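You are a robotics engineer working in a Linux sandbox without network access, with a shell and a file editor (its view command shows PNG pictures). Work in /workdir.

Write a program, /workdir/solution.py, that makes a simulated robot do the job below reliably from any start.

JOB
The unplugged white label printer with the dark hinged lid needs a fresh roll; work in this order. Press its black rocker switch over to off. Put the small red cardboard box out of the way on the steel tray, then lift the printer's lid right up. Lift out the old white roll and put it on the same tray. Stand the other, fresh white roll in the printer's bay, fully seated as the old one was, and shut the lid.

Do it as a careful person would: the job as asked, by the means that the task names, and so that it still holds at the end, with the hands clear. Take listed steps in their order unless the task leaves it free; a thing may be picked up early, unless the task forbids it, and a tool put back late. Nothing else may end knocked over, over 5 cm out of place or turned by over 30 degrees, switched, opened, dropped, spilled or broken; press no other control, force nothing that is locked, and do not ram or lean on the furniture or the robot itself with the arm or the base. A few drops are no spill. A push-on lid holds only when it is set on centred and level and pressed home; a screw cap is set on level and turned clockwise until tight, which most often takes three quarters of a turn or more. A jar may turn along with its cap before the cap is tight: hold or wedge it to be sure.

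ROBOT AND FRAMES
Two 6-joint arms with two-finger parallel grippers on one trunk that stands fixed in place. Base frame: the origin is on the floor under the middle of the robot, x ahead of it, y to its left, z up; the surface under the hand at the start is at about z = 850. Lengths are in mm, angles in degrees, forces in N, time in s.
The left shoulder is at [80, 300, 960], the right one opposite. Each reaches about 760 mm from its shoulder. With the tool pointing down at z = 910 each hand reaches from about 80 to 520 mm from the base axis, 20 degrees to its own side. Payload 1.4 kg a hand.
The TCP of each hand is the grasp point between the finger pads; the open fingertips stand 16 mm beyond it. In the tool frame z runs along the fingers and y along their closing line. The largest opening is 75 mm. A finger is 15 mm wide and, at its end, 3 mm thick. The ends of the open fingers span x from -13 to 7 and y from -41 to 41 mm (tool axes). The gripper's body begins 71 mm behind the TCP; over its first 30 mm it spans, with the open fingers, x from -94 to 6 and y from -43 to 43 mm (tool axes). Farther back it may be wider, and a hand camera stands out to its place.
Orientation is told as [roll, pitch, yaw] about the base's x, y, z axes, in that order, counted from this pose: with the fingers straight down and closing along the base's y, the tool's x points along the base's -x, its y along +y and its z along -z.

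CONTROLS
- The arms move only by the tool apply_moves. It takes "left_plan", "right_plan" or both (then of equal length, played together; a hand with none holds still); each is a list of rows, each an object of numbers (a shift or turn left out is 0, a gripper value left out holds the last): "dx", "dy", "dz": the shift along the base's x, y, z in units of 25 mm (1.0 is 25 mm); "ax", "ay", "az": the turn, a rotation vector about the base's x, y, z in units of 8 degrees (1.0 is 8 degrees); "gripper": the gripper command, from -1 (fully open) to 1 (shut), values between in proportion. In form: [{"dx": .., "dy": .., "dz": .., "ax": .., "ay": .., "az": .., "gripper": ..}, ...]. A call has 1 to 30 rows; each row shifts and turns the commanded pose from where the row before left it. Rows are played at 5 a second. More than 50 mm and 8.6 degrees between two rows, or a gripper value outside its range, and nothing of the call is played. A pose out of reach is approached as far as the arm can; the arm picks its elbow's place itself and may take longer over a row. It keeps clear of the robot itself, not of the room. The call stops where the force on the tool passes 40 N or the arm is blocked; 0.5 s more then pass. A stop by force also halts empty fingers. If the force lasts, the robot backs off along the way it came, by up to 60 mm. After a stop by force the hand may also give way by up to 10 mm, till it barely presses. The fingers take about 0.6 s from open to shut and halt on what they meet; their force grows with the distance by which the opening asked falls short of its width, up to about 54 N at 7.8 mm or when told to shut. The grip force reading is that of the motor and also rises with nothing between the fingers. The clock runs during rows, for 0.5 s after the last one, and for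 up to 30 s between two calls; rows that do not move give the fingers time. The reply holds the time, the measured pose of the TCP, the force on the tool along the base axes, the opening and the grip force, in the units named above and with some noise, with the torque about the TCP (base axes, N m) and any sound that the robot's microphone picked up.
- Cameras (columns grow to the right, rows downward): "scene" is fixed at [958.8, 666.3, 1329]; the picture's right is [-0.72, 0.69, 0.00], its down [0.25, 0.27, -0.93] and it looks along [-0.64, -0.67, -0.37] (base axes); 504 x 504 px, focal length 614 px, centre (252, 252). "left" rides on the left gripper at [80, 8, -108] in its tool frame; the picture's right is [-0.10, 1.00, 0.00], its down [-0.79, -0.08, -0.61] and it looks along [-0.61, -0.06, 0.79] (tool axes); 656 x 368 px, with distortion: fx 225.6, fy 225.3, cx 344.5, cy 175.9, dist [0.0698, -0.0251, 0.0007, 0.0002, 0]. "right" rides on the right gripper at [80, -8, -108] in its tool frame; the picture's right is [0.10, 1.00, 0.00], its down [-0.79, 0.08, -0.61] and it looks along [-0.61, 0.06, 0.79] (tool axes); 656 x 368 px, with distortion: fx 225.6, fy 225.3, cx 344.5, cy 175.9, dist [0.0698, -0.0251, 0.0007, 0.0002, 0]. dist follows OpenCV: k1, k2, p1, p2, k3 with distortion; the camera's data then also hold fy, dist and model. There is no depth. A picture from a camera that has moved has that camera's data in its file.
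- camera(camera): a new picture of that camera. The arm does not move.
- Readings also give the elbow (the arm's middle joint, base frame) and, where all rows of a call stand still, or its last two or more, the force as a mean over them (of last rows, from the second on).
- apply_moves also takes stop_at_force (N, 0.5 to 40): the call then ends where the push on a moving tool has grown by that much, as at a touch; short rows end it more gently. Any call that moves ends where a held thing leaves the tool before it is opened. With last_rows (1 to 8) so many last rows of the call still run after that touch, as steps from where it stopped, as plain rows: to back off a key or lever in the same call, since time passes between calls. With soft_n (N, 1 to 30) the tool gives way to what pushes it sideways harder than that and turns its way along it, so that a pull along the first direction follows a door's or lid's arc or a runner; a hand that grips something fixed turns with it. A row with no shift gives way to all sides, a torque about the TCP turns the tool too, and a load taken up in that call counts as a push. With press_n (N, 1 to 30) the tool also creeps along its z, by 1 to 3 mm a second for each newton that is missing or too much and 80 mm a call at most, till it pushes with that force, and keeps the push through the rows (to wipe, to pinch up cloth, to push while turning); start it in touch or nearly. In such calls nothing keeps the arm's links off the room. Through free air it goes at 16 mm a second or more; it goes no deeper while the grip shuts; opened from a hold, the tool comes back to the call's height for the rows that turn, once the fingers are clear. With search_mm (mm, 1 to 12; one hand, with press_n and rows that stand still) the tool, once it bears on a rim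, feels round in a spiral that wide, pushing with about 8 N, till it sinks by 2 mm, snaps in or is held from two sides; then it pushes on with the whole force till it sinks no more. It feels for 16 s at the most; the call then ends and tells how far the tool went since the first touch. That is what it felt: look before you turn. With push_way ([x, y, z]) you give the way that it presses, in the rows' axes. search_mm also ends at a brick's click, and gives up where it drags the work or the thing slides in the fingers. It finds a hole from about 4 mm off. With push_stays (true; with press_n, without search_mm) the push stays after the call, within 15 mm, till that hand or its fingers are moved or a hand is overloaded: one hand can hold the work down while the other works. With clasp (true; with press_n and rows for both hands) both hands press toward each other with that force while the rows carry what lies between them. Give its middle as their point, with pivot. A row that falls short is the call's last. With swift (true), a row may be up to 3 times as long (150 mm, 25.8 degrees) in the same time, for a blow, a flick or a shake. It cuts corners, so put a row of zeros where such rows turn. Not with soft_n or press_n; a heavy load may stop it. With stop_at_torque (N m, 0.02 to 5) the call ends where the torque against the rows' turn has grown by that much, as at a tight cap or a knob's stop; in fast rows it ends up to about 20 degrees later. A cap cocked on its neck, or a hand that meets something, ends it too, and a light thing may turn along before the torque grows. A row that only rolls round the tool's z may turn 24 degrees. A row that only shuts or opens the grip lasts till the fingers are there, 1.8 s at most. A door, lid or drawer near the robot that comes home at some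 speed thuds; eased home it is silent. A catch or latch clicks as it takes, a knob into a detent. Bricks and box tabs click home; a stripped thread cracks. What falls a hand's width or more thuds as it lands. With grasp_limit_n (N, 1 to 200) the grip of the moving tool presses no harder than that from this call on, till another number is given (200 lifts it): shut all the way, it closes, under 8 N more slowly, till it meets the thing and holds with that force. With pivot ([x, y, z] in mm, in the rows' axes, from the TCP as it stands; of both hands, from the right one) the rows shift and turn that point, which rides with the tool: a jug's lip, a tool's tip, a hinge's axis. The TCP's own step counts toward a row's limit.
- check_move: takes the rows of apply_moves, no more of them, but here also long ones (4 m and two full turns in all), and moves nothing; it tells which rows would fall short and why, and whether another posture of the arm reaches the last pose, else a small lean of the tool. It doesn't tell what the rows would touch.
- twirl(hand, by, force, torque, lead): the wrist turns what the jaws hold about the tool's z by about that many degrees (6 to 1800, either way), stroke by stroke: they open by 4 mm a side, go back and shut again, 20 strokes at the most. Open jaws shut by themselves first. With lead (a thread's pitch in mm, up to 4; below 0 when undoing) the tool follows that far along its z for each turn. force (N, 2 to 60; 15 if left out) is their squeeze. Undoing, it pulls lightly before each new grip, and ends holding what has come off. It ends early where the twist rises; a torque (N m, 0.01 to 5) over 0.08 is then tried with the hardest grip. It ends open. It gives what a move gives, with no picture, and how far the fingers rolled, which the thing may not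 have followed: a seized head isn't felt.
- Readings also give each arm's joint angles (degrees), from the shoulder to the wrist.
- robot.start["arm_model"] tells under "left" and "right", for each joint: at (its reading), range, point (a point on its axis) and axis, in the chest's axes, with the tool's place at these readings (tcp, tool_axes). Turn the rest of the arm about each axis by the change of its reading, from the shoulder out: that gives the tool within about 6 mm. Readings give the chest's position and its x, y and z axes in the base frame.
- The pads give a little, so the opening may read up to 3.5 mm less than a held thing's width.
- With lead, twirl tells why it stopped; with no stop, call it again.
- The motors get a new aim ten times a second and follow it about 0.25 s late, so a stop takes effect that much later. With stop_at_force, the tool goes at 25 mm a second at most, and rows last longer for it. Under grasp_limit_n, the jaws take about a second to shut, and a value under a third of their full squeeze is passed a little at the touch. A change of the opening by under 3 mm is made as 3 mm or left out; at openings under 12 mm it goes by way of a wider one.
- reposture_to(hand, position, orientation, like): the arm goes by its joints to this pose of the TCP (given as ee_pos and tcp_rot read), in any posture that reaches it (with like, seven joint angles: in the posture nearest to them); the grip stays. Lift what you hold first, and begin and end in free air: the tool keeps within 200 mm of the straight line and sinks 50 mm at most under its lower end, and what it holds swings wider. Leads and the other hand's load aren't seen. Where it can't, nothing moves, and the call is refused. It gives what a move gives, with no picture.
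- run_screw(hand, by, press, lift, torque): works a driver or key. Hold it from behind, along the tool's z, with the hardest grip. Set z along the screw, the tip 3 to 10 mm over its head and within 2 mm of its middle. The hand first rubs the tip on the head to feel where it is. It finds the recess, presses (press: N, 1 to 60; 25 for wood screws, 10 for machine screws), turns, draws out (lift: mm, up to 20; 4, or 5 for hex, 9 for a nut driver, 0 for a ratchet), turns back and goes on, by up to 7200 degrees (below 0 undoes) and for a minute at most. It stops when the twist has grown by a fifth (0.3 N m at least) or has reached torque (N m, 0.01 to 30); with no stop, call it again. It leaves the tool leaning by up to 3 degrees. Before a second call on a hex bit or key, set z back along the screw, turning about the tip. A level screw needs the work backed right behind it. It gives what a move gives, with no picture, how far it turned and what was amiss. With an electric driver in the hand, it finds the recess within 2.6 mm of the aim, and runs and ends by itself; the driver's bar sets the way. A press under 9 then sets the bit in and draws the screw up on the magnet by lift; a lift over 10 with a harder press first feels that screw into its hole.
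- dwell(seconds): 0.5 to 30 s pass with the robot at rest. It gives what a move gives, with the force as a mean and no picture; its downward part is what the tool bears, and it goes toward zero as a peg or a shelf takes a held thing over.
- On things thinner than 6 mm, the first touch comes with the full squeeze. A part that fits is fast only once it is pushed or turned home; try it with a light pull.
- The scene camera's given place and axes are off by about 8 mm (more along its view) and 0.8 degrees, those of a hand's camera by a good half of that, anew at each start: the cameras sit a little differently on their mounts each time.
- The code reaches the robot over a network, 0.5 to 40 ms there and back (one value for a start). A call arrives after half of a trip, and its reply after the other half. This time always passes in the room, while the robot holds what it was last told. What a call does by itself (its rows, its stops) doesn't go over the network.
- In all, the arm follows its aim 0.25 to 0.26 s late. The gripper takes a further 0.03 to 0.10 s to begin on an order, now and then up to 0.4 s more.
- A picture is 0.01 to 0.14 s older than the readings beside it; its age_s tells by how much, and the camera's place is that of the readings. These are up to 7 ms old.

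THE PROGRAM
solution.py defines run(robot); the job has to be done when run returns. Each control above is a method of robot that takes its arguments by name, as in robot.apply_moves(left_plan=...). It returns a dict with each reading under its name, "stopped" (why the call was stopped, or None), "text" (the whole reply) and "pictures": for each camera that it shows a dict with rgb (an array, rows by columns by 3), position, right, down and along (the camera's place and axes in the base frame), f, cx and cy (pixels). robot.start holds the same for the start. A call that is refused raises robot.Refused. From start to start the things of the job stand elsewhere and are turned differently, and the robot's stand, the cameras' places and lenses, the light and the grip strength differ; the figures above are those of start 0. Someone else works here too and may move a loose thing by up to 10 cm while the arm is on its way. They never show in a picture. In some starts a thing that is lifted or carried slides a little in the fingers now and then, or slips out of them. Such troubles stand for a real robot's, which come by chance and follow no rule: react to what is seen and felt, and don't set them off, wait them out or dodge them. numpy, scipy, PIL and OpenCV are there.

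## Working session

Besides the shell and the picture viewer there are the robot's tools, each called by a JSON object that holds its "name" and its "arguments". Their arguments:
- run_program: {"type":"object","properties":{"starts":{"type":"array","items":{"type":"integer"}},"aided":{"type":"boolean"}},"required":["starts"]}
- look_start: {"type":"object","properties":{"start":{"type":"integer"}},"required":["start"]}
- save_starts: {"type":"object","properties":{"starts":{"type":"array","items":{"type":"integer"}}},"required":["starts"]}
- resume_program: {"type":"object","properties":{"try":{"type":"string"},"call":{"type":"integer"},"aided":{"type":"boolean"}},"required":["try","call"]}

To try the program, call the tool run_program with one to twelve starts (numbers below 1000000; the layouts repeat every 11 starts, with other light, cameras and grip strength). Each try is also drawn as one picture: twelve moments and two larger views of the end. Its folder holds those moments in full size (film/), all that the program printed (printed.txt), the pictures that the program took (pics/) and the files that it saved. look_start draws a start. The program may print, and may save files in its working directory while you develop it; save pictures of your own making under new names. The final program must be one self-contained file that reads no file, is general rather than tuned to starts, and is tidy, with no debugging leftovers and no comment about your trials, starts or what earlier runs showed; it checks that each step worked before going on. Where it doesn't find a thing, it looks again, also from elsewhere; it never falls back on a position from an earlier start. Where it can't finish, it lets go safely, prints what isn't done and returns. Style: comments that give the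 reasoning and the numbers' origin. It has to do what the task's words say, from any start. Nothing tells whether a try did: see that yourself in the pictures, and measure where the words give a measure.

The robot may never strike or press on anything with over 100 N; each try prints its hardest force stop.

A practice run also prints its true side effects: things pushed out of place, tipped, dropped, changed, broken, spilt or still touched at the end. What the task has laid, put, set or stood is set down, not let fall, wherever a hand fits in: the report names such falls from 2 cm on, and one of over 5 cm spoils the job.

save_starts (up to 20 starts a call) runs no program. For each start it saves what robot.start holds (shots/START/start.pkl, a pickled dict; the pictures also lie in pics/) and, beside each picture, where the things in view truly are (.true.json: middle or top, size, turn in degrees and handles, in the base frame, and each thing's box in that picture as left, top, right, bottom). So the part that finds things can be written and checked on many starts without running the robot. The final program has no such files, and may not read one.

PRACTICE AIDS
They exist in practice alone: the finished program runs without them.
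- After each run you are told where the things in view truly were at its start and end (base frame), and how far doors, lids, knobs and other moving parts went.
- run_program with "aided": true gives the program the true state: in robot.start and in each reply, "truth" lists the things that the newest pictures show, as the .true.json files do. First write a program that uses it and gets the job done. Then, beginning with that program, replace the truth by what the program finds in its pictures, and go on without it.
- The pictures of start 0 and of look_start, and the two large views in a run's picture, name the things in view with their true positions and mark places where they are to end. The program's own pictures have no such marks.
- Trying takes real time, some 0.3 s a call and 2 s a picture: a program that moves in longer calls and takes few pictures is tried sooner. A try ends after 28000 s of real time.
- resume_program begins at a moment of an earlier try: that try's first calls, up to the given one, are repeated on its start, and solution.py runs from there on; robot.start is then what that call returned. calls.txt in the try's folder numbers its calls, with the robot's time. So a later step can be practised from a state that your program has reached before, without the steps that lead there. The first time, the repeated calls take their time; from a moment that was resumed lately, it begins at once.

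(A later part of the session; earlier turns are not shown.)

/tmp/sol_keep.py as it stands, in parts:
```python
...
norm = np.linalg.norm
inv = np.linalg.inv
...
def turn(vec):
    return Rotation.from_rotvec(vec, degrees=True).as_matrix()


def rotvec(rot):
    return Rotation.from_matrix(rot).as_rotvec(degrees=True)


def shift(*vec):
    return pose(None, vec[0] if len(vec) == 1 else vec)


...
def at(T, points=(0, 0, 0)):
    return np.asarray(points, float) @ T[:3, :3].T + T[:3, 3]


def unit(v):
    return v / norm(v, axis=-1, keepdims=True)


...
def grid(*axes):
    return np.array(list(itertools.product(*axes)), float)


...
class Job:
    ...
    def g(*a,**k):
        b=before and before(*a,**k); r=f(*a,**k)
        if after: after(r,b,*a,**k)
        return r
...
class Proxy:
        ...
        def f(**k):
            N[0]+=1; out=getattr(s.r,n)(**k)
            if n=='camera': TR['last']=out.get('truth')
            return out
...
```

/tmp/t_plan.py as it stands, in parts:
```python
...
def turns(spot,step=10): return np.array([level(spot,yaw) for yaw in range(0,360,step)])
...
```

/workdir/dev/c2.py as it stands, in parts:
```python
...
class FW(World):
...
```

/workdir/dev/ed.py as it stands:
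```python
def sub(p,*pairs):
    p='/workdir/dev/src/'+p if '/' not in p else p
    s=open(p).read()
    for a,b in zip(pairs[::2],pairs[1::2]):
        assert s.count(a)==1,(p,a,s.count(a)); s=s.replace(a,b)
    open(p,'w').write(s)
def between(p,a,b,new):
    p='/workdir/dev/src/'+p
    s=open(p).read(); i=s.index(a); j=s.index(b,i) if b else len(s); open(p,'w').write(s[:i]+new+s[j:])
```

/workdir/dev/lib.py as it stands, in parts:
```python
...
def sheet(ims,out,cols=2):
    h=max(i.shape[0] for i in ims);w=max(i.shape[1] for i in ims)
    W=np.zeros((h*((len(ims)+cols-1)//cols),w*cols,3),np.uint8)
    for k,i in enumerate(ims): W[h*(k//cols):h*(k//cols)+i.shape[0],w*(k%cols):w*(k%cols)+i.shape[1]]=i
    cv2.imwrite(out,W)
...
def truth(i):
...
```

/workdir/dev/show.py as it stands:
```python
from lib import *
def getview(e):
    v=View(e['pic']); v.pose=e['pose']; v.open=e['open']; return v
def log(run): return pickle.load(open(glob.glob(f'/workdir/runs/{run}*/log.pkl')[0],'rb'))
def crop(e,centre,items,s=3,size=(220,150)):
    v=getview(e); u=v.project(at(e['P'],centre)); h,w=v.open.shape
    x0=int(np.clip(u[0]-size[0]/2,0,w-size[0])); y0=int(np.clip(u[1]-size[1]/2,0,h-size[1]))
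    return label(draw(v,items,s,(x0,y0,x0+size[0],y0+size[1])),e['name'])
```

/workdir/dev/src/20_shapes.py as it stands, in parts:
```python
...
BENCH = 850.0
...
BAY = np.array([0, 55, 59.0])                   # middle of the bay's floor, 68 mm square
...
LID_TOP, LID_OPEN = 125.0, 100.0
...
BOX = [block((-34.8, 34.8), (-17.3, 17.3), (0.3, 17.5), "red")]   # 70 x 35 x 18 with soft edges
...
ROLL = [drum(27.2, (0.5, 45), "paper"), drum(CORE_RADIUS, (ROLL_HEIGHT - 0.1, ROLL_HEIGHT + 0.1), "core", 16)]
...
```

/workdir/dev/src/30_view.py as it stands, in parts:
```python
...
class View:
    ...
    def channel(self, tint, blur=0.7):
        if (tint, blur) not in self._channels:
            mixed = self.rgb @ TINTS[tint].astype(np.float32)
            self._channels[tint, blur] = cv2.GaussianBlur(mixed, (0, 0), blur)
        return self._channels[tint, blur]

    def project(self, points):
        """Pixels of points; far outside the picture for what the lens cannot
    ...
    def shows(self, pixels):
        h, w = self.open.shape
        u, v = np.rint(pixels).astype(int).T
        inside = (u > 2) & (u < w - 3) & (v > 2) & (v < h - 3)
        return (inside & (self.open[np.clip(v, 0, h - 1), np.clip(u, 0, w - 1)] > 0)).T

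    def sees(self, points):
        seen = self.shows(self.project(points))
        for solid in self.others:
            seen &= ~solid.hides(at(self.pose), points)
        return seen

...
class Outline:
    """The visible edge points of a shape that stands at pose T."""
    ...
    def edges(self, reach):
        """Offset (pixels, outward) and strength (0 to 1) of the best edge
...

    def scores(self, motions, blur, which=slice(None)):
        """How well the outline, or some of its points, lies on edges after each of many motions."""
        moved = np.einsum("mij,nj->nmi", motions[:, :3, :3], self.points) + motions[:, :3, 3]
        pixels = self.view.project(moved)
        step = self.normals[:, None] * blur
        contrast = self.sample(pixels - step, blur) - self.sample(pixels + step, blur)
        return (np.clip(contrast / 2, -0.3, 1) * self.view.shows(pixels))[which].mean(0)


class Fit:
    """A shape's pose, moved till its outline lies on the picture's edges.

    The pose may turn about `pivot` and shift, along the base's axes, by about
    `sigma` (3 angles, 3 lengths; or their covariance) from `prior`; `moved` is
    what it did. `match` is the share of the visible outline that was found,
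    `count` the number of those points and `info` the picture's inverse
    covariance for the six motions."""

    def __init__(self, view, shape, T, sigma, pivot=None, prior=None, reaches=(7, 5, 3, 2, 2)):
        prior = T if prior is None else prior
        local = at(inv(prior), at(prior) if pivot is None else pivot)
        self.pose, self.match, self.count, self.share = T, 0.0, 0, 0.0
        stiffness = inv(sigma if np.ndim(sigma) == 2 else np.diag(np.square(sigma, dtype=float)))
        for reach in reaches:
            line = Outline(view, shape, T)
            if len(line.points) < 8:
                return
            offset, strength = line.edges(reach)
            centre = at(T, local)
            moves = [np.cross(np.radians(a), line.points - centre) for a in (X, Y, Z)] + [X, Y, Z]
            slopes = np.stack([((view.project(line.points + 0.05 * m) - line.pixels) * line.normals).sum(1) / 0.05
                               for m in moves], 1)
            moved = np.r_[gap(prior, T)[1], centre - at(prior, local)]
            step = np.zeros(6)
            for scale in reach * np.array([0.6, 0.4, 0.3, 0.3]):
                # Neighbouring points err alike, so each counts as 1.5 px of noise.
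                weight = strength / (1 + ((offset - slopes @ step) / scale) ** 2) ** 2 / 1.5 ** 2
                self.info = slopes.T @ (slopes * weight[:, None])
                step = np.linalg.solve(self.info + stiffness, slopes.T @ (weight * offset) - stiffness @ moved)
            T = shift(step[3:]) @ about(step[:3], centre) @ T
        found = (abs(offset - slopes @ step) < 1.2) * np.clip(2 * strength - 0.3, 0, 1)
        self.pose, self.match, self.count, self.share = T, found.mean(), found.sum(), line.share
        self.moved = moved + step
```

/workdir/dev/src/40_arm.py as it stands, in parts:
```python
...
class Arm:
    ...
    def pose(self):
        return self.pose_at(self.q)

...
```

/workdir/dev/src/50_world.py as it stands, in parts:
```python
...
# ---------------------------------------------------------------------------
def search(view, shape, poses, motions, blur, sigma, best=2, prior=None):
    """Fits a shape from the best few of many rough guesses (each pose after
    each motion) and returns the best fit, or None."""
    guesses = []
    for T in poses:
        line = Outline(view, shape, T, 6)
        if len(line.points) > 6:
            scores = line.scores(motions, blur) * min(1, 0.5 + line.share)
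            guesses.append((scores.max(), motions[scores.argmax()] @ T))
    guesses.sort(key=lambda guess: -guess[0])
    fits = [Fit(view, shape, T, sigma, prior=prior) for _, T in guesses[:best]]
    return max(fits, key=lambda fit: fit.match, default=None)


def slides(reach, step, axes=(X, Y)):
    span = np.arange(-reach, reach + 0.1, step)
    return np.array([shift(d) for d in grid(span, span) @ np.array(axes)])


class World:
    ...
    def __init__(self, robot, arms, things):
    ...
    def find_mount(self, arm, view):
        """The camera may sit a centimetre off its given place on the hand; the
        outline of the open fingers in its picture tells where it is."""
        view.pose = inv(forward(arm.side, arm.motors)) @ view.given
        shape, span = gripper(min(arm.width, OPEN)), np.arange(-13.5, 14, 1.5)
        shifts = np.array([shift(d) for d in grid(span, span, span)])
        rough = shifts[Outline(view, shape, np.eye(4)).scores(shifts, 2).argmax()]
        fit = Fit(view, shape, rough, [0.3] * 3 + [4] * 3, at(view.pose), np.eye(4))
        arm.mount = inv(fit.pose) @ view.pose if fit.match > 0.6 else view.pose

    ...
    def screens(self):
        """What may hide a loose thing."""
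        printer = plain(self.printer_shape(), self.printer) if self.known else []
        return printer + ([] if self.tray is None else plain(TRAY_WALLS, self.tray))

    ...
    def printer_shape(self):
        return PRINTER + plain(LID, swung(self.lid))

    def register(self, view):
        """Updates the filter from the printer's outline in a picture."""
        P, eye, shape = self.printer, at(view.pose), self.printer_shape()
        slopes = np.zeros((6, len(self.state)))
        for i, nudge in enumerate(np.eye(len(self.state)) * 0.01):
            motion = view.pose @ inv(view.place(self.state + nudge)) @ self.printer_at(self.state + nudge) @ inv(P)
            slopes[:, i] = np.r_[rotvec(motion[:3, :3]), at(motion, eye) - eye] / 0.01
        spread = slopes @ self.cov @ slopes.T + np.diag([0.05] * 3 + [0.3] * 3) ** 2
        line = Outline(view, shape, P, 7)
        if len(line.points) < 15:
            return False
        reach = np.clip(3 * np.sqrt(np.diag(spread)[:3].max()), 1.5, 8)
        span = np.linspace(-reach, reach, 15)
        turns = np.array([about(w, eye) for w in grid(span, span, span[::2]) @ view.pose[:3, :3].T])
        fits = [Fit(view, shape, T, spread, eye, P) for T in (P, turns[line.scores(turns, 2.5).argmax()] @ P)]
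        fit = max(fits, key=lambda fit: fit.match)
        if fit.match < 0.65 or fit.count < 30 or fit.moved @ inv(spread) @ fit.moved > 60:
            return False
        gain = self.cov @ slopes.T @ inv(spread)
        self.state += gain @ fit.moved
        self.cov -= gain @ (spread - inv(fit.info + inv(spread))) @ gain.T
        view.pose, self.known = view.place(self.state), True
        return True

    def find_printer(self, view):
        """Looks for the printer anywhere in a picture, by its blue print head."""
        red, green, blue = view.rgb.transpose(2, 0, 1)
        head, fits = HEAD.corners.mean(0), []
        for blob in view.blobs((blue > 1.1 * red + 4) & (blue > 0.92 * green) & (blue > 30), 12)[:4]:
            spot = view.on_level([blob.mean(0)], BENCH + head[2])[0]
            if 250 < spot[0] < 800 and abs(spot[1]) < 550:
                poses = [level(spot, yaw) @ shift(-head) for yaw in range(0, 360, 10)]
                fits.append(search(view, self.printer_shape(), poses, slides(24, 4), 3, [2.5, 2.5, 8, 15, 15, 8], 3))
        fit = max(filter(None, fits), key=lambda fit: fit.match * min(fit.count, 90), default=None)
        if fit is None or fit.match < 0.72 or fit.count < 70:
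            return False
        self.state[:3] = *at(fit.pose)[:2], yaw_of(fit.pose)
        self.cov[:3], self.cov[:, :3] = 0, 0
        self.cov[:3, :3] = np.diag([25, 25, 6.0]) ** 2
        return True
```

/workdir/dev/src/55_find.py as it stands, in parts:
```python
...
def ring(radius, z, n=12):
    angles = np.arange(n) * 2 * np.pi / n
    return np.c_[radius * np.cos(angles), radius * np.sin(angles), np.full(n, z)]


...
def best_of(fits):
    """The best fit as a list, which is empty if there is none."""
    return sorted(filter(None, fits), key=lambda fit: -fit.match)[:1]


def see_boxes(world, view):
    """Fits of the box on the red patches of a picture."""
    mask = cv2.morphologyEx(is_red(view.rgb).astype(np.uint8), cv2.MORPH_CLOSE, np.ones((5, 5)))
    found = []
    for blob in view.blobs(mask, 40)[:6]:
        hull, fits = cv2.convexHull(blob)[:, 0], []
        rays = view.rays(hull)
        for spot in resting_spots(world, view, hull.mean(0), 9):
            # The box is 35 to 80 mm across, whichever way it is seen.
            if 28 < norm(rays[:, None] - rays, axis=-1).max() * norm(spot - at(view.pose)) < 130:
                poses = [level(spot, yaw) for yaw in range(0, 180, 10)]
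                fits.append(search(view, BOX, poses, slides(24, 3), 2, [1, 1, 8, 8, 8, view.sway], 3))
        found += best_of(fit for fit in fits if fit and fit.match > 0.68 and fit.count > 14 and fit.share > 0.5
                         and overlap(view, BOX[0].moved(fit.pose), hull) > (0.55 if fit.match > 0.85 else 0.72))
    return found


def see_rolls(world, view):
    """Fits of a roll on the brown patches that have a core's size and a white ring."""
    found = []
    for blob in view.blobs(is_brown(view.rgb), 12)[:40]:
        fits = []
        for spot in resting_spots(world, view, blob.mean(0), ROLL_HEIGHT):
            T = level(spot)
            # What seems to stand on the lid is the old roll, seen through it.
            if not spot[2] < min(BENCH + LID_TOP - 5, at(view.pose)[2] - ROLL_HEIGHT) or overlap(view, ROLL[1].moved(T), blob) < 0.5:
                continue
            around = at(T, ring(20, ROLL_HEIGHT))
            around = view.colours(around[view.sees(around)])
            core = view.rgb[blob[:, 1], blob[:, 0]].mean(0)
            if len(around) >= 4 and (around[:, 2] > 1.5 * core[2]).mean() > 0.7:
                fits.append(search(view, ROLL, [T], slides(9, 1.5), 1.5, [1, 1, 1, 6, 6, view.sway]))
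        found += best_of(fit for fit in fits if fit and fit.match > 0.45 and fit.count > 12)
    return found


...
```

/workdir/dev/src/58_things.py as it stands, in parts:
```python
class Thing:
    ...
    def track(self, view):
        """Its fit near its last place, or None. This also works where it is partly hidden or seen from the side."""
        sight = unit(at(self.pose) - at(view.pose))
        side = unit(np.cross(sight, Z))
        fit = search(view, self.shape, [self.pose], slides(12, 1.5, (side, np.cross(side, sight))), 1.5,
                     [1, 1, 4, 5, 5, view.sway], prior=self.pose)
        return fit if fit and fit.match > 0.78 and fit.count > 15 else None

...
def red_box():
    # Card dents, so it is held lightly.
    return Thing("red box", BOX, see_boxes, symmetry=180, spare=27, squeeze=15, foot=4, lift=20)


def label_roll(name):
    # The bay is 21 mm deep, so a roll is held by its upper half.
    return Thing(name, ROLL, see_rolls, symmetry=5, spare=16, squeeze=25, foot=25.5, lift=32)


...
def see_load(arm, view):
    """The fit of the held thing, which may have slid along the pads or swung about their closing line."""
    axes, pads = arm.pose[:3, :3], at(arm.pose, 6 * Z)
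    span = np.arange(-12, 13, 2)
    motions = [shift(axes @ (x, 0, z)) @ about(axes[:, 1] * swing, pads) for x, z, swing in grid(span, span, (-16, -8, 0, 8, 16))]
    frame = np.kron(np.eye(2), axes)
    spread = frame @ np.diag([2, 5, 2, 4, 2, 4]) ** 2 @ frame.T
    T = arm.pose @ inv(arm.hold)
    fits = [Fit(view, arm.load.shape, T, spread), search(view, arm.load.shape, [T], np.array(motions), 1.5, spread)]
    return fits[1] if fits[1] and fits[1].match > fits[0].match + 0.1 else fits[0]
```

View /tmp/v.png

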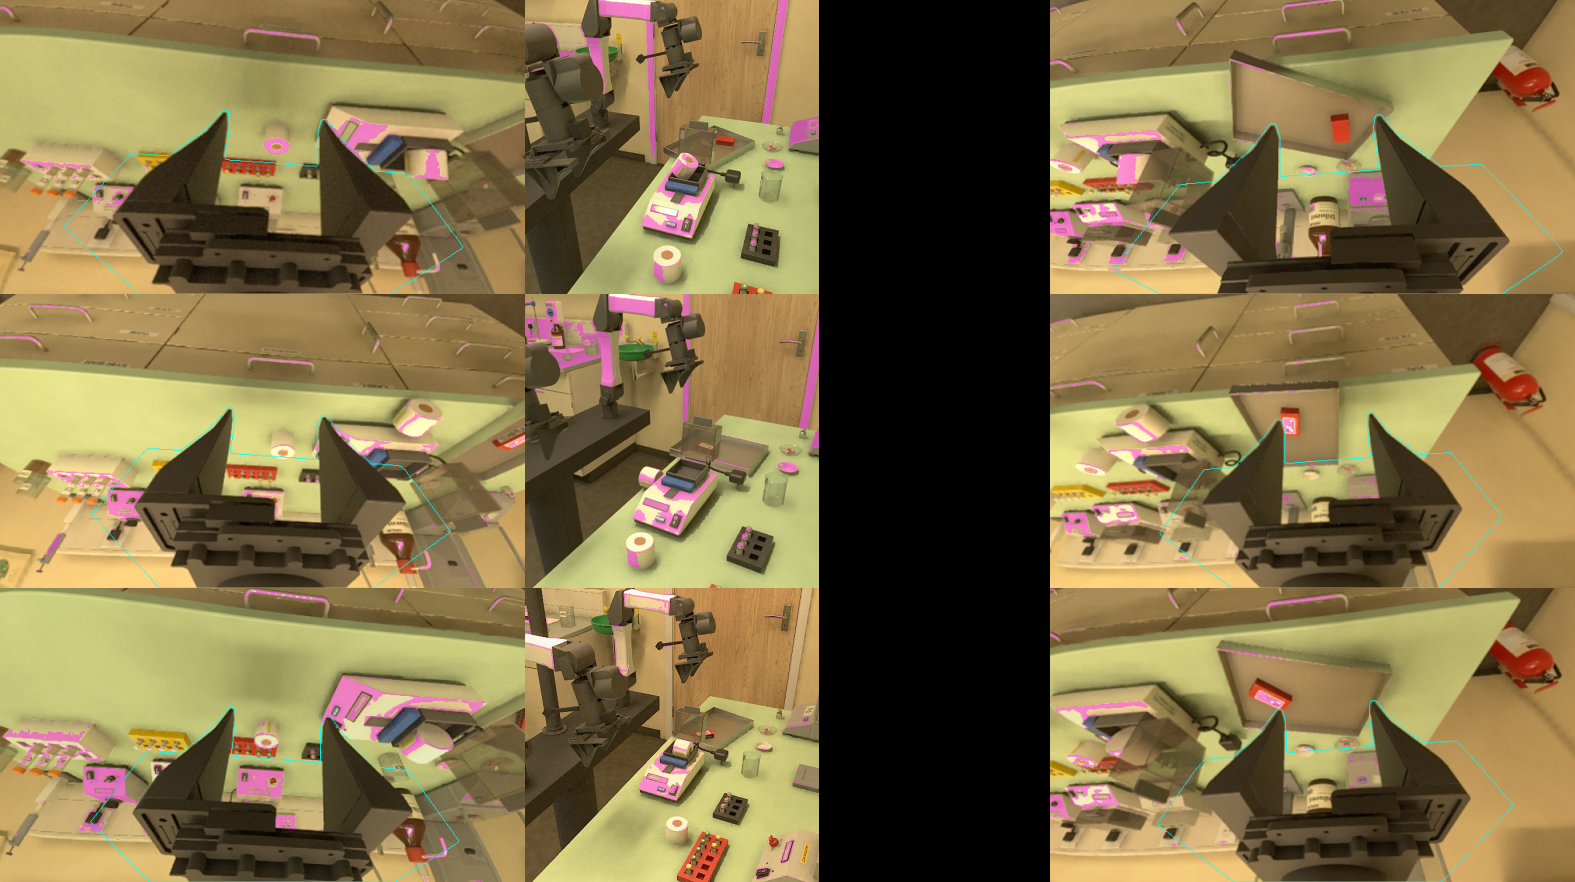

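```bash
cd /workdir/dev; cp -r src src_v1; cat > t_f3.py <<'E'
from c2 import *
def ground(world, points):
    """The height of the surface under each point."""
    x, y, _ = abs(at(inv(world.printer), points).T) * (1, 1, 1) if False else at(inv(world.printer), points).T
    height = np.where((abs(x) < 60) & (abs(y) < 105), np.interp(y, (-105, -48.4), (20.6, 56.2)), 0)
    height = np.where((abs(x) < 42) & (y > -7) & (y < 98), 78 if world.lid > 10 else LID_TOP, height)
    if world.lid > 10: height = np.where((abs(x) < 24) & (abs(y - BAY[1]) < 24), BAY[2], height)
    return BENCH + height

def seeds(world, view, thing, n=4):
    spots = grid(range(320, 780, 8), range(-600, 601, 8), (0,))
    spots[:, 2] = ground(world, spots) + thing.rise
    spots = spots[view.sees(spots)]
    sight = unit(spots - at(view.pose)); side = unit(np.cross(sight, Z + 1e-3 * X))
    axes = np.stack([side, np.cross(sight, side)], 1)
    def tone(radius):
        px = view.project(spots[:, None] + ring(radius, 0, 16)[:, :2] @ axes)
        return map_coordinates(view.channel(thing.shape[0].tint, 1.5), [px[..., 1], px[..., 0]], order=1, mode="nearest"), view.shows(px)
    inner = np.mean([tone(r)[0] for r in (6, 12, 18)], 0)
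    outer, shown = tone(40)
    score = (np.clip((inner - outer) / 4, -0.3, 1) * shown).mean(1) - norm(spots - at(thing.pose), axis=1) / 1000
    out = []
    for _ in range(n):
        if not len(score) or score.max() < 0.05: break
        out.append((spots[score.argmax()], score.max())); score[norm(spots - out[-1][0], axis=1) < 40] = -1
    return out
CASES={'016_start0':('red box',(471,113,867)),'016_start2':('red box',(475,4,873)),'016_start3':('old roll',(509,-31,942)),'016_start6':('old roll',(469,-45,877)),'016_start9':('red box',(514,43,882)),'015_start100':('old roll',(470,-35,936)),'016_start5':('red box',(461,123,861)),'016_start7':('red box',(413,131,859))}
def cases():
  for r,(name,c) in CASES.items():
    L=log(r); P0=truth(int(r.split('start')[1]))['P']
    first=max(i for i,e in enumerate(L) if 'approach' in e['name'] or 'put' in e['name'])+1
    for i,e in list(enumerate(L))[first:first+9]:
        v=getview(e); v.sway=2 if e['anchored'] else 5; W=FW(e['P'],e['lid']); W.tray=e['tray']
        th=red_box() if name=='red box' else label_roll(name); th.rise=15 if name=='red box' else 26
        th.pose=e['P']@shift(0,57,125 if name=='red box' else 90); v.others=W.screens()
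        yield r,i,e,v,W,th,at(e['P']@inv(P0),c)
if __name__=='__main__':
    for r,i,e,v,W,th,c in cases():
        t0=time.time(); S=seeds(W,v,th); print(r,e['name'][:9],'vis' if v.sees(c[None])[0] else 'hid',' '.join(f'{norm(s-c):.0f}:{q:.2f}' for s,q in S),round(time.time()-t0,1))
E
python3 t_f3.py
```

```text
016_start0 10 right  vis 3:0.78 179:0.49 324:0.48 115:0.45 0.1
016_start0 11 scene  vis 245:0.66 309:0.65 151:0.59 234:0.59 0.1
016_start0 12 left l vis 23:0.74 320:0.70 229:0.70 174:0.67 0.1
016_start0 13 left l vis 202:0.83 175:0.80 253:0.79 301:0.77 0.1
016_start0 14 right  vis 8:0.77 323:0.73 418:0.61 329:0.59 0.1
016_start0 15 left l vis 180:0.78 17:0.74 276:0.69 105:0.63 0.0
016_start0 16 right  hid 302:0.62 311:0.61 263:0.57 336:0.53 0.1
016_start0 17 left l vis 155:0.82 307:0.75 406:0.63 264:0.61 0.1
016_start0 18 right  vis 4:0.79 409:0.66 287:0.64 320:0.62 0.1
016_start2 6 right l vis 10:0.85 64:0.77 35:0.76 318:0.54 0.1
016_start2 7 scene l hid 151:0.81 194:0.65 238:0.63 164:0.57 0.1
016_start2 8 left lo vis 46:0.78 37:0.75 165:0.62 173:0.51 0.1
016_start2 9 left lo vis 174:0.92 24:0.86 156:0.82 38:0.72 0.1
016_start2 10 right  vis 15:0.85 57:0.76 29:0.71 400:0.62 0.1
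016_start3 80 right  vis 49:0.93 28:0.91 17:0.80 181:0.76 0.1
016_start3 81 scene  vis 18:0.97 49:0.90 76:0.85 102:0.85 0.1
016_start3 82 left l vis 14:0.89 30:0.87 74:0.81 115:0.71 0.1
016_start3 83 left l vis 14:0.99 30:0.96 304:0.70 306:0.70 0.1
016_start3 84 right  vis 10:0.99 119:0.86 257:0.75 52:0.73 0.1
016_start3 85 left l hid 117:0.74 348:0.65 225:0.51 136:0.48 0.1
016_start3 86 right  hid 138:0.76 305:0.64 255:0.62 362:0.60 0.1
016_start3 87 left l vis 16:0.99 25:0.96 253:0.75 156:0.72 0.1
016_start3 88 right  vis 16:0.99 28:0.96 56:0.77 78:0.76 0.1
016_start6 40 right  vis 23:0.85 227:0.75 247:0.71 29:0.62 0.1
016_start6 41 scene  vis 37:0.83 118:0.83 239:0.76 193:0.75 0.1
016_start6 42 left l vis 135:0.96 173:0.90 4:0.87 196:0.80 0.1
016_start6 43 left l vis 11:0.87 246:0.76 254:0.74 286:0.72 0.1
016_start6 44 right  vis 13:0.89 162:0.81 246:0.76 245:0.75 0.1
016_start6 45 left l hid 262:0.74 200:0.66 187:0.53 123:0.53 0.1
016_start6 46 right  hid 148:0.76 151:0.73 353:0.72 170:0.66 0.1
016_start6 47 left l vis 17:0.89 236:0.77 254:0.75 272:0.72 0.1
016_start6 48 right  vis 239:0.76 254:0.75 336:0.71 17:0.70 0.1
016_start9 12 right  hid 61:0.74 76:0.67 166:0.59 44:0.54 0.1
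016_start9 13 scene  hid 154:0.66 244:0.61 223:0.58 119:0.56 0.1
016_start9 14 left l vis 35:0.88 32:0.80 64:0.65 181:0.56 0.1
016_start9 15 left l vis 169:0.89 29:0.88 30:0.82 63:0.75 0.1
016_start9 16 right  hid 34:0.85 67:0.66 240:0.64 285:0.60 0.1
016_start9 17 left l vis 35:0.80 230:0.68 129:0.68 256:0.60 0.1
016_start9 18 right  hid 239:0.65 403:0.62 230:0.62 175:0.56 0.1
016_start9 19 left l vis 19:0.83 50:0.78 137:0.71 364:0.65 0.1
016_start9 20 right  vis 28:0.81 76:0.81 31:0.80 360:0.69 0.1
015_start100 23 right  vis 13:0.98 52:0.91 156:0.79 45:0.72 0.1
015_start100 24 scene  vis 21:0.97 20:0.93 59:0.92 92:0.88 0.1
015_start100 25 left l hid 69:0.84 41:0.84 215:0.71 327:0.67 0.1
015_start100 26 left l hid 23:0.89 302:0.70 283:0.67 317:0.65 0.1
015_start100 27 right  vis 12:0.99 40:0.95 119:0.87 110:0.85 0.1
015_start100 28 left l hid 106:0.79 236:0.72 254:0.62 123:0.56 0.1
015_start100 29 right  hid 137:0.69 354:0.61 407:0.59 290:0.53 0.1
015_start100 30 left l vis 5:0.99 43:0.96 133:0.86 278:0.71 0.1
015_start100 31 right  vis 12:0.99 51:0.95 130:0.86 220:0.78 0.1
016_start5 18 right  vis 31:0.48 458:0.44 198:0.38 278:0.35 0.1
016_start5 19 scene  hid 287:0.76 203:0.70 477:0.58 330:0.57 0.1
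016_start5 20 left l vis 151:0.68 36:0.66 181:0.66 238:0.61 0.1
```

```bash
cd /workdir/dev; cat > t_f4.py <<'E'
from t_f3 import *
def rest(world, view, thing, T):
    """Moves a pose along the line of sight till it rests."""
    c = at(T, thing.height / 2 * Z); sight = unit(c - at(view.pose))
    gap_ = at(T, thing.shape[0].corners)[:, 2].min() - ground(world, c[None])[0]
    return gap_
def fall_fits(world, view, thing):
    middle = thing.height / 2 * Z; out=[]
    for spot, q in seeds(world, view, thing):
        sight = unit(spot - at(view.pose)); side = unit(np.cross(sight, Z + 1e-3 * X))
        poses = []
        for lean in thing.leans:
            rot = turn(lean); rise = -((thing.shape[0].corners - middle) @ rot[2]).min()
            c = spot + sight * np.clip((rise - thing.rise) / min(sight[2], -0.1), -40, 40)
            poses += [T @ pose(rot) @ shift(-middle) for T in turns(c, 20)]
        guesses=[]; motions=slides(18, 3, (side, np.cross(side, sight)))
        for T in poses:
            line = Outline(view, thing.shape, T, 5)
            if len(line.points) > 6:
                s = line.scores(motions, 2) * min(1, 0.5 + line.share)
                guesses.append((s.max(), motions[s.argmax()] @ T))
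        guesses.sort(key=lambda g: -g[0])
        fits=[Fit(view, thing.shape, T, [12]*3+[15,15,8], at(T, middle), reaches=(7,5,4,3,2,2)) for _,T in guesses[:5]]
        out += best_of(fits)
    return out
def setleans(th):
    th.leans = [Y*a for a in range(0,181,30)] if th.shape is ROLL else [0*X,X*30,X*60,X*90,Y*30,Y*60,Y*90,rotvec(turn(Y*30)@turn(X*90)),rotvec(turn(Y*60)@turn(X*90)),rotvec(turn(Y*30)@turn(X*45)),rotvec(turn(-Y*30)@turn(X*45))]
if __name__=='__main__':
    import sys
    for r,i,e,v,W,th,c in cases():
        if sys.argv[1] not in th.name or i-0<0: continue
        setleans(th); t0=time.time(); F=fall_fits(W,v,th)
        print(r[9:],e['name'][:8],'vis' if v.sees(c[None])[0] else 'hid',' | '.join(f'{norm(at(f.pose,th.height/2*Z)-c):.0f} m{f.match:.2f} n{f.count:.0f} s{f.share:.1f} t{np.degrees(np.arccos(f.pose[2,2])):.0f} g{rest(W,v,th,f.pose):.0f}' for f in sorted(F,key=lambda f:-f.match)[:3]),round(time.time()-t0,1),flush=True)
E
(python3 t_f4.py roll > /tmp/a.txt & python3 t_f4.py box > /tmp/b.txt; wait); cat /tmp/a.txt /tmp/b.txt
```

```text
3 80 right vis 3 m1.00 n23 s0.7 t32 g1 | 47 m0.78 n22 s0.8 t69 g4 | 32 m0.63 n13 s0.7 t151 g-24 2.6
3 81 scene vis 4 m1.00 n45 s0.8 t29 g0 | 23 m0.88 n15 s0.6 t115 g-24 | 112 m0.52 n26 s1.0 t61 g0 3.6
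3 82 left  vis 17 m0.82 n8 s0.3 t116 g1 | 50 m0.81 n13 s0.5 t33 g-0 | 86 m0.65 n13 s0.5 t3 g5 2.4
3 83 left  vis 3 m0.95 n20 s0.5 t151 g2 | 38 m0.80 n18 s0.6 t148 g1 | 319 m0.49 n14 s1.0 t7 g14 2.8
3 84 right vis 271 m0.93 n50 s1.0 t0 g-5 | 28 m0.89 n17 s0.5 t53 g-17 | 6 m0.86 n24 s0.7 t51 g-0 3.5
3 85 left  hid 129 m0.58 n14 s0.7 t155 g-12 | 111 m0.49 n9 s0.6 t62 g12 | 344 m0.40 n16 s1.0 t148 g12 3.3
3 86 right hid 267 m1.00 n48 s0.9 t0 g-2 | 357 m0.68 n20 s1.0 t122 g10 | 139 m0.53 n19 s1.0 t145 g-6 3.4
3 87 left  vis 260 m0.93 n30 s1.0 t175 g4 | 136 m0.89 n11 s0.4 t58 g-18 | 14 m0.87 n17 s0.5 t87 g-8 4.0
3 88 right vis 14 m0.91 n20 s0.5 t94 g-5 | 32 m0.83 n16 s0.5 t116 g-19 | 30 m0.65 n27 s1.0 t89 g1 4.0
6 40 right vis 5 m0.99 n49 s1.0 t92 g2 | 252 m0.63 n22 s1.0 t88 g7 | 5 m0.61 n21 s1.0 t148 g-7 3.1
6 41 scene vis 252 m1.00 n58 s1.0 t1 g-6 | 4 m0.89 n24 s0.7 t120 g-8 | 136 m0.51 n21 s1.0 t156 g5 3.7
6 42 left  vis 1 m0.85 n38 s1.0 t90 g1 | 160 m0.60 n17 s0.8 t26 g6 | 221 m0.52 n13 s1.0 t11 g56 2.3
6 43 left  vis 2 m0.95 n36 s1.0 t90 g1 | 289 m0.81 n26 s1.0 t1 g-12 | 245 m0.67 n20 s1.0 t88 g2 2.9
6 44 right vis 3 m1.00 n42 s1.0 t91 g-3 | 258 m0.94 n51 s1.0 t0 g-1 | 231 m0.71 n24 s0.9 t25 g-11 3.7
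6 45 left  hid 261 m0.53 n21 s1.0 t61 g4 | 197 m0.50 n10 s0.5 t32 g14 3.2
6 46 right hid 169 m0.57 n19 s0.9 t17 g12 | 154 m0.52 n12 s0.6 t177 g-18 | 143 m0.50 n16 s1.0 t31 g1 3.5
6 47 left  vis 0 m1.00 n56 s1.0 t92 g-1 | 277 m0.95 n38 s1.0 t3 g-9 | 251 m0.76 n30 s1.0 t1 g5 3.1
6 48 right vis 4 m1.00 n28 s0.7 t88 g-4 | 259 m0.96 n48 s1.0 t1 g-1 | 259 m0.62 n20 s1.0 t150 g13 3.3
100 23 right vis 13 m0.95 n21 s0.6 t88 g2 | 21 m0.71 n16 s0.7 t156 g-0 | 134 m0.71 n12 s0.5 t117 g7 2.9
100 24 scene vis 21 m1.00 n22 s0.6 t90 g5 | 15 m1.00 n17 s0.4 t91 g-10 | 71 m0.71 n25 s1.0 t150 g16 3.1
100 25 left  hid 64 m0.68 n13 s0.6 t94 g14 | 227 m0.66 n23 s0.9 t52 g7 | 50 m0.57 n18 s0.8 t5 g4 2.6
100 26 left  hid 9 m0.86 n12 s0.3 t119 g-3 | 268 m0.47 n11 s1.0 t59 g14 | 304 m0.42 n13 s1.0 t150 g19 3.5
100 27 right vis 14 m1.00 n23 s0.5 t90 g-1 | 121 m0.67 n13 s0.5 t178 g4 | 45 m0.61 n17 s1.0 t117 g6 3.3
100 28 left  hid 99 m0.58 n14 s0.7 t152 g3 | 231 m0.52 n16 s1.0 t121 g-4 | 236 m0.51 n19 s1.0 t144 g6 2.1
100 29 right hid 299 m0.69 n20 s0.9 t154 g7 | 360 m0.67 n24 s1.0 t94 g4 | 401 m0.56 n19 s1.0 t123 g-1 3.3
100 30 left  vis 9 m0.86 n19 s0.6 t92 g2 | 26 m0.86 n18 s0.6 t144 g-14 | 128 m0.78 n14 s0.5 t92 g1 2.7
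100 31 right vis 13 m1.00 n26 s0.7 t93 g-0 | 34 m0.89 n17 s0.5 t67 g-37 | 117 m0.75 n14 s0.5 t63 g-3 2.9
0 10 right vis 10 m0.93 n13 s0.7 t52 g-1 | 201 m0.74 n11 s0.5 t30 g-52 | 127 m0.71 n11 s0.6 t39 g4 3.4
0 11 scene vis 228 m0.79 n15 s0.8 t38 g-11 | 217 m0.77 n25 s1.0 t63 g-18 | 166 m0.56 n19 s1.0 t56 g-8 3.6
0 12 left  vis 48 m0.95 n21 s0.7 t91 g6 | 211 m0.71 n8 s0.8 t35 g37 | 285 m0.70 n8 s0.7 t93 g-15 2.6
0 13 left  vis 150 m0.84 n16 s1.0 t91 g-4 | 215 m0.75 n21 s1.0 t18 g66 | 249 m0.65 n10 s0.6 t85 g-12 3.2
0 14 right vis 2 m0.95 n21 s0.8 t93 g-1 | 437 m0.86 n18 s0.8 t90 g12 | 325 m0.60 n11 s1.0 t38 g-5 2.1
0 15 left  vis 294 m0.70 n10 s1.0 t7 g3 | 103 m0.69 n8 s0.6 t31 g-52 | 59 m0.67 n11 s0.7 t89 g-14 2.1
0 16 right hid 248 m0.82 n8 s0.4 t6 g-15 | 321 m0.63 n16 s1.0 t51 g13 | 305 m0.61 n10 s1.0 t51 g-8 2.0
0 17 left  vis 139 m0.73 n12 s1.0 t98 g5 | 404 m0.71 n14 s1.0 t58 g2 | 234 m0.60 n10 s1.0 t53 g-1 2.1
0 18 right vis 2 m1.00 n27 s0.8 t92 g-1 | 415 m0.73 n16 s1.0 t57 g-0 | 300 m0.57 n14 s1.0 t30 g4 1.9
2 6 right  vis 11 m0.87 n13 s0.7 t21 g7 | 50 m0.62 n8 s0.7 t58 g-19 | 63 m0.61 n11 s0.9 t88 g14 2.1
2 7 scene  hid 147 m0.85 n21 s1.0 t89 g2 | 186 m0.73 n26 s1.0 t68 g-7 | 204 m0.70 n26 s1.0 t65 g11 2.5
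2 8 left l vis 9 m0.95 n20 s0.9 t22 g-4 | 31 m0.81 n13 s0.6 t31 g-13 | 144 m0.79 n11 s1.0 t52 g-3 1.8
2 9 left l vis 34 m0.83 n20 s0.8 t7 g-13 | 17 m0.80 n18 s1.0 t31 g-9 | 178 m0.73 n12 s0.7 t11 g-10 2.5
2 10 right vis 405 m0.82 n21 s1.0 t62 g4 | 3 m0.77 n27 s1.0 t28 g-3 | 39 m0.67 n20 s0.9 t88 g11 2.1
9 12 right hid 147 m0.76 n11 s0.4 t5 g-47 | 113 m0.65 n9 s0.8 t49 g52 | 26 m0.54 n4 s0.4 t59 g-6 1.7
9 13 scene hid 235 m0.72 n14 s0.5 t0 g-16 | 227 m0.63 n16 s0.7 t30 g-4 | 117 m0.62 n14 s0.8 t8 g-7 2.2
9 14 left  vis 26 m0.95 n19 s0.9 t60 g6 | 22 m0.85 n22 s1.0 t85 g-13 | 33 m0.79 n22 s1.0 t61 g12 2.1
9 15 left  vis 3 m0.97 n33 s1.0 t88 g-3 | 24 m0.89 n32 s1.0 t91 g16 | 170 m0.72 n15 s0.8 t16 g-12 2.4
9 16 right hid 5 m1.00 n8 s0.3 t58 g0 | 261 m0.89 n17 s1.0 t5 g2 | 262 m0.63 n17 s1.0 t55 g6 2.0
9 17 left  vis 2 m0.90 n23 s1.0 t89 g-0 | 144 m0.71 n10 s1.0 t8 g-6 | 194 m0.65 n10 s1.0 t54 g5 1.7
9 18 right hid 256 m0.74 n14 s0.9 t50 g-0 | 223 m0.70 n8 s0.4 t1 g-14 | 406 m0.68 n17 s1.0 t2 g5 2.1
9 19 left  vis 6 m1.00 n33 s1.0 t86 g2 | 22 m1.00 n30 s1.0 t84 g-16 | 111 m0.83 n15 s1.0 t93 g-3 2.0
9 20 right vis 10 m1.00 n30 s1.0 t65 g-3 | 65 m0.75 n18 s1.0 t103 g-18 | 363 m0.69 n15 s1.0 t58 g7 2.2
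5 18 right vis 194 m0.90 n12 s0.5 t91 g-45 | 30 m0.90 n9 s0.6 t4 g-10 | 282 m0.81 n12 s0.4 t31 g-51 2.9
5 19 scene hid 318 m0.84 n31 s1.0 t71 g-8 | 348 m0.82 n31 s1.0 t77 g13 | 223 m0.73 n21 s1.0 t60 g5 2.9
5 20 left  vis 184 m0.91 n10 s0.7 t33 g0 | 18 m0.75 n12 s0.8 t33 g-6 | 207 m0.70 n10 s0.6 t48 g4 2.6
```

```bash
cd /workdir/dev; cat > /tmp/e.py <<'E'
import sys; sys.path.insert(0,'/workdir/dev')
from ed import *
sub('30_view.py',
'''    def scores(self, motions, blur, which=slice(None)):''',
'''    def slopes(self, centre):
        """How far (pixels, outward) each point moves for a degree about the centre, or a mm, along each axis."""
        moves = [np.cross(np.radians(a), self.points - centre) for a in (X, Y, Z)] + [X, Y, Z]
        return np.stack([((self.view.project(self.points + 0.05 * m) - self.pixels) * self.normals).sum(1) / 0.05
                         for m in moves], 1)

    def scores(self, motions, blur, which=slice(None)):''',
'''    """A shape's pose, moved till its outline lies on the picture's edges.
''','''    """A shape's pose, moved till its outline lies on the edges of some pictures.
''',
'''`count` the number of those points and `info` the picture's inverse''','''`count` the number of those points and `info` the pictures' inverse''',
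'''    def __init__(self, view, shape, T, sigma, pivot=None''','''    def __init__(self, views, shape, T, sigma, pivot=None''',
'''            line = Outline(view, shape, T)
            if len(line.points) < 8:
                return
            offset, strength = line.edges(reach)
            centre = at(T, local)
            moves = [np.cross(np.radians(a), line.points - centre) for a in (X, Y, Z)] + [X, Y, Z]
            slopes = np.stack([((view.project(line.points + 0.05 * m) - line.pixels) * line.normals).sum(1) / 0.05
                               for m in moves], 1)
''','''            lines, centre = outlines(views, shape, T), at(T, local)
            if not lines:
                return
            offset, strength = np.hstack([line.edges(reach) for line in lines])
            slopes = np.vstack([line.slopes(centre) for line in lines])
''',
'''found.sum(), line.share''','''found.sum(), lines[0].share''',
'''class Fit:''','''def outlines(views, shape, T, spacing=3.5):
    """The shape's outlines in those pictures that show enough of it."""
    return [line for line in (Outline(view, shape, T, spacing) for view in views) if len(line.points) > 6]


class Fit:''')
sub('50_world.py',
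'def search(view, shape','def search(views, shape',
'''        line = Outline(view, shape, T, 6)
        if len(line.points) > 6:
            scores = line.scores(motions, blur) * min(1, 0.5 + line.share)
''','''        lines = outlines(views, shape, T, 6)
        if lines:
            scores = sum(line.scores(motions, blur) * min(1, 0.5 + line.share) for line in lines)
''',
'fits = [Fit(view, shape, T, sigma, prior=prior)','fits = [Fit(views, shape, T, sigma, prior=prior)',
'fit = Fit(view, shape, rough','fit = Fit([view], shape, rough',
'fits = [Fit(view, shape, T, spread','fits = [Fit([view], shape, T, spread',
'search(view, self.printer_shape()','search([view], self.printer_shape()')
sub('55_find.py','search(view, BOX','search([view], BOX','search(view, ROLL','search([view], ROLL')
sub('58_things.py','search(view, self.shape','search([view], self.shape','Fit(view, arm.load.shape, T, spread), search(view,','Fit([view], arm.load.shape, T, spread), search([view],')
E
python3 /tmp/e.py; cat > t_f5.py <<'E'
from t_f3 import *
from t_f4 import setleans
def tone(view, spots, tint, radius):
    sight = unit(spots - at(view.pose)); side = unit(np.cross(sight, Z + 1e-3 * X))
    px = view.project(spots[:, None] + ring(radius, 0, 16)[:, :2] @ np.stack([side, np.cross(sight, side)], 1))
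    return map_coordinates(view.channel(tint, 1.5), [px[..., 1], px[..., 0]], order=1, mode="nearest")
def seeds(world, views, thing, n=3):
    spots = grid(range(320, 780, 7), range(-600, 601, 7), (0,))
    spots[:, 2] = ground(world, spots) + thing.rise
    tint = thing.shape[0].tint; score = - norm(spots - at(thing.pose), axis=1) / 1000
    for view in views:
        inner = np.mean([tone(view, spots, tint, r) for r in (4, 9, 14)], (0,2))
        score += (np.clip((inner[:,None] - tone(view, spots, tint, 40)) / 4, -0.3, 1).mean(1)-0.3) * view.sees(spots) / len(views)
    for th in world.things: score[norm(spots - at(th.pose), axis=1) < 50] = -9
    out = []
    for _ in range(n):
        out.append((spots[score.argmax()], score.max())); score[norm(spots - out[-1][0], axis=1) < 35] = -9
    return out
def fall_fits(world, views, thing):
    middle = thing.height / 2 * Z; out=[]
    for spot, q in seeds(world, views, thing):
        poses = []
        for lean in thing.leans:
            rot = turn(lean); rise = -((thing.shape[0].corners - middle) @ rot[2]).min()
            poses += [T @ pose(rot) @ shift(-middle) for T in turns(spot + (rise - thing.rise) * Z, 20)]
        guesses=[]; motions=slides(20, 4)
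        for T in poses:
            lines = outlines(views, thing.shape, T, 5)
            if lines:
                s = sum(line.scores(motions, 2) * min(1, 0.5 + line.share) for line in lines)
                guesses.append((s.max(), motions[s.argmax()] @ T))
        guesses.sort(key=lambda g: -g[0])
        fits=[Fit(views, thing.shape, T, [12]*3+[15,15,8], at(T, middle), reaches=(7,5,4,3,2,2)) for _,T in guesses[:6]]
        for f in fits:
            each=[Fit([v],thing.shape,f.pose,[1]*3+[1.5]*3,reaches=(3,2)) for v in views]
            f.ev=sum(g.count*(2-1/max(g.match,1e-3)) if g.match>0 else 0 for g in each); f.each=each; f.seed=spot
        out += sorted(fits,key=lambda f:-f.ev)[:1]
    return out
if __name__=='__main__':
    import sys; acc={}
    for r,i,e,v,W,th,c in cases():
        if sys.argv[1] not in th.name: continue
        acc.setdefault(r,[]).append(v); views=acc[r]
        if len(views) not in (3,5,9): continue
        fr=label_roll('f'); fr.pose=e['things']['fresh roll']; W.things=[fr]
        setleans(th); t0=time.time(); F=fall_fits(W,views[-5:],th)
        print(r[9:],len(views),' | '.join(f'({norm(f.seed-c):.0f}) {norm(at(f.pose,th.height/2*Z)-c):.0f} m{f.match:.2f} n{f.count:.0f} ev{f.ev:.0f} t{np.degrees(np.arccos(f.pose[2,2])):.0f}' for f in sorted(F,key=lambda f:-f.ev)[:3]),[round(g.match,1) for g in max(F,key=lambda f:f.ev).each],round(time.time()-t0,1),flush=True)
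E
(python3 t_f5.py roll > /tmp/a.txt & python3 t_f5.py box > /tmp/b.txt; wait); cat /tmp/a.txt /tmp/b.txt | sed 's/np.float64//g'
```

```text
3 3 (21) 10 m0.55 n39 ev6 t167 | (30) 9 m0.41 n25 ev-8 t102 | (34) 14 m0.46 n47 ev-10 t4 [(0.8), (0.4), (0.5)] 8.6
3 5 (9) 2 m0.93 n159 ev145 t28 | (32) 6 m0.50 n65 ev8 t164 | (28) 9 m0.43 n56 ev-17 t168 [(0.9), (1.0), (0.6), (1.0), (1.0)] 14.4
3 9 (13) 2 m0.98 n108 ev106 t152 | (29) 17 m0.58 n72 ev24 t149 | (23) 16 m0.58 n72 ev24 t149 [(1.0), 0.0, 0.0, (1.0), (1.0)] 13.2
6 3 (8) 2 m0.89 n111 ev105 t91 | (140) 159 m0.59 n22 ev7 t34 | (191) 215 m0.51 n35 ev3 t152 [(1.0), (0.9), (0.9)] 7.1
6 5 (8) 1 m0.93 n214 ev204 t91 | (366) 371 m0.43 n32 ev-13 t127 | (252) 276 m0.25 n22 ev-44 t153 [(1.0), (0.9), (0.9), (0.9), (1.0)] 12.4
6 9 (8) 1 m0.95 n164 ev162 t91 | (155) 157 m0.34 n34 ev-33 t32 | (258) 267 m0.31 n38 ev-46 t113 [(1.0), (0.4), (1.0), (1.0), (1.0)] 16.7
100 3 (19) 13 m0.98 n57 ev56 t89 | (17) 13 m0.73 n50 ev31 t91 | (51) 39 m0.44 n33 ev-4 t147 [(1.0), (1.0), (0.9)] 9.9
100 5 (19) 13 m0.96 n87 ev87 t89 | (17) 13 m0.96 n87 ev85 t89 | (47) 27 m0.32 n42 ev-38 t149 [(1.0), (1.0), (0.9), (0.9), (1.0)] 13.6
100 9 (12) 12 m0.97 n71 ev69 t90 | (46) 24 m0.66 n40 ev25 t165 | (33) 12 m0.42 n37 ev3 t174 [(1.0), 0.0, 0.0, (0.9), (1.0)] 11.2
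0 3 (10) 2 m0.66 n44 ev22 t96 | (25) 2 m0.65 n43 ev22 t96 | (182) 180 m0.61 n14 ev10 t32 [(0.8), (0.8), (0.4)] 6.5
0 5 (20) 2 m0.82 n97 ev86 t91 | (17) 2 m0.82 n97 ev86 t89 | (188) 209 m0.66 n25 ev14 t28 [(0.6), (0.9), (0.8), (1.0), (1.0)] 8.7
0 9 (6) 3 m0.57 n50 ev76 t91 | (292) 312 m0.57 n35 ev8 t1 | (335) 326 m0.43 n42 ev-4 t29 [(1.0), (0.6), 0.0, (1.0), (1.0)] 8.9
2 3 (20) 1 m0.98 n41 ev41 t21 | (26) 1 m0.98 n41 ev41 t21 | (151) 144 m0.56 n21 ev4 t101 [(0.9), 0.0, (1.0)] 4.9
2 5 (20) 1 m0.92 n96 ev87 t22 | (26) 1 m0.92 n96 ev87 t22 | (151) 134 m0.48 n34 ev-0 t91 [(0.9), 0.0, (1.0), (1.0), (0.8)] 9.6
9 3 (171) 143 m0.81 n16 ev12 t31 | (462) 461 m0.57 n24 ev8 t91 | (61) 74 m0.46 n12 ev-2 t90 [(0.8), 0.0, (0.9)] 4.4
9 5 (36) 8 m0.71 n47 ev28 t67 | (61) 66 m0.49 n31 ev-4 t3 | (461) 438 m0.40 n41 ev-23 t46 [0.0, 0.0, (0.5), (1.0), (0.2)] 7.8
9 9 (29) 1 m0.88 n85 ev77 t91 | (373) 404 m0.84 n66 ev54 t3 | (259) 260 m0.55 n46 ev7 t31 [(1.0), (0.9), 0.0, (1.0), (0.7)] 7.9
5 3 (27) 6 m0.69 n34 ev22 t57 | (200) 196 m0.58 n24 ev7 t87 | (40) 19 m0.33 n11 ev-8 t23 [(0.5), 0.0, (0.8)] 4.1
```

```bash
cd /workdir/dev; python3 --version; cat > t_f6.py <<'E'
from show import *
for i in range(11):
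    t=truth(i); c=t.get('label printer cord'); p=t.get('label printer plug'); tr=t['steel tray']
    print(i,at(t['P'])[:2],c and at(inv(t['P']),c['corners']).astype(int).tolist(),p and at(inv(t['P']),p['centre']).astype(int).tolist(),p and p['yaw'],'tray',at(inv(t['P']),tr['centre'])[:2],tr['yaw'])
for r in ['016_start9','016_start2','016_start0']:
    P=truth(int(r[9:]))['P']
    for e in log(r)[::-1]:
        c=[x for x in e['truth'] if x['name']=='label printer cord']
        if c: print(r,at(inv(P),c[0]['corners']).astype(int).tolist()); break
e=log('016_start9'); ims=[]
for i in (1,15,17,19):
    ims.append(crop(e[i],(50,140,30),[],4,(110,90)))
sheet(ims,'/tmp/v.png',4)
E
python3 t_f6.py
```

```text
Python 3.13.15
0 [520. -40.] [[70, 149, 33], [10, 175, 52], [9, 149, 61], [30, 106, 24]] None None tray [-19. 319.] -175.0
1 [470. -90.] None None None tray [  6. 343.] -15.0
2 [ 520. -140.] [[70, 149, 33], [10, 174, 53], [8, 153, 65], [30, 106, 24]] None None tray [-52. 300.] 179.0
3 [520. -90.] [[70, 149, 33], [11, 177, 48], [8, 157, 63], [30, 106, 24]] [100, 150, 22] -89.0 tray [-11. 340.] 153.0
4 [ 520. -140.] [[70, 149, 33], [10, 176, 51], [9, 149, 61], [30, 106, 24]] None None tray [  0. 320.] 0.0
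5 [ 520. -140.] None None None tray [-18. 319.] 95.0
6 [570. -90.] [[70, 149, 33], [10, 175, 52], [9, 149, 61], [30, 106, 24]] [100, 150, 22] -89.0 tray [-15. 297.] -92.0
7 [470. -40.] [[70, 149, 33], [10, 175, 52], [9, 149, 61], [30, 106, 24]] [100, 150, 22] -89.0 tray [-17. 306.] 89.0
8 [470. -40.] [[70, 149, 33], [10, 175, 52], [9, 149, 61], [30, 106, 24]] [100, 150, 22] -89.0 tray [ 12. 338.] -166.0
9 [520. -90.] [[70, 149, 33], [10, 176, 51], [9, 149, 61], [30, 106, 24]] None None tray [  0. 320.] 0.0
10 [520. -40.] [[70, 149, 33], [10, 175, 52], [9, 149, 61], [30, 106, 24]] None None tray [-38. 345.] 1.0
016_start9 [[70, 149, 33], [11, 176, 51], [9, 149, 61], [30, 106, 24]]
016_start2 [[70, 149, 33], [10, 174, 53], [8, 153, 65], [30, 106, 24]]
016_start0 [[70, 150, 33], [10, 175, 51], [9, 149, 61], [30, 106, 24]]
```

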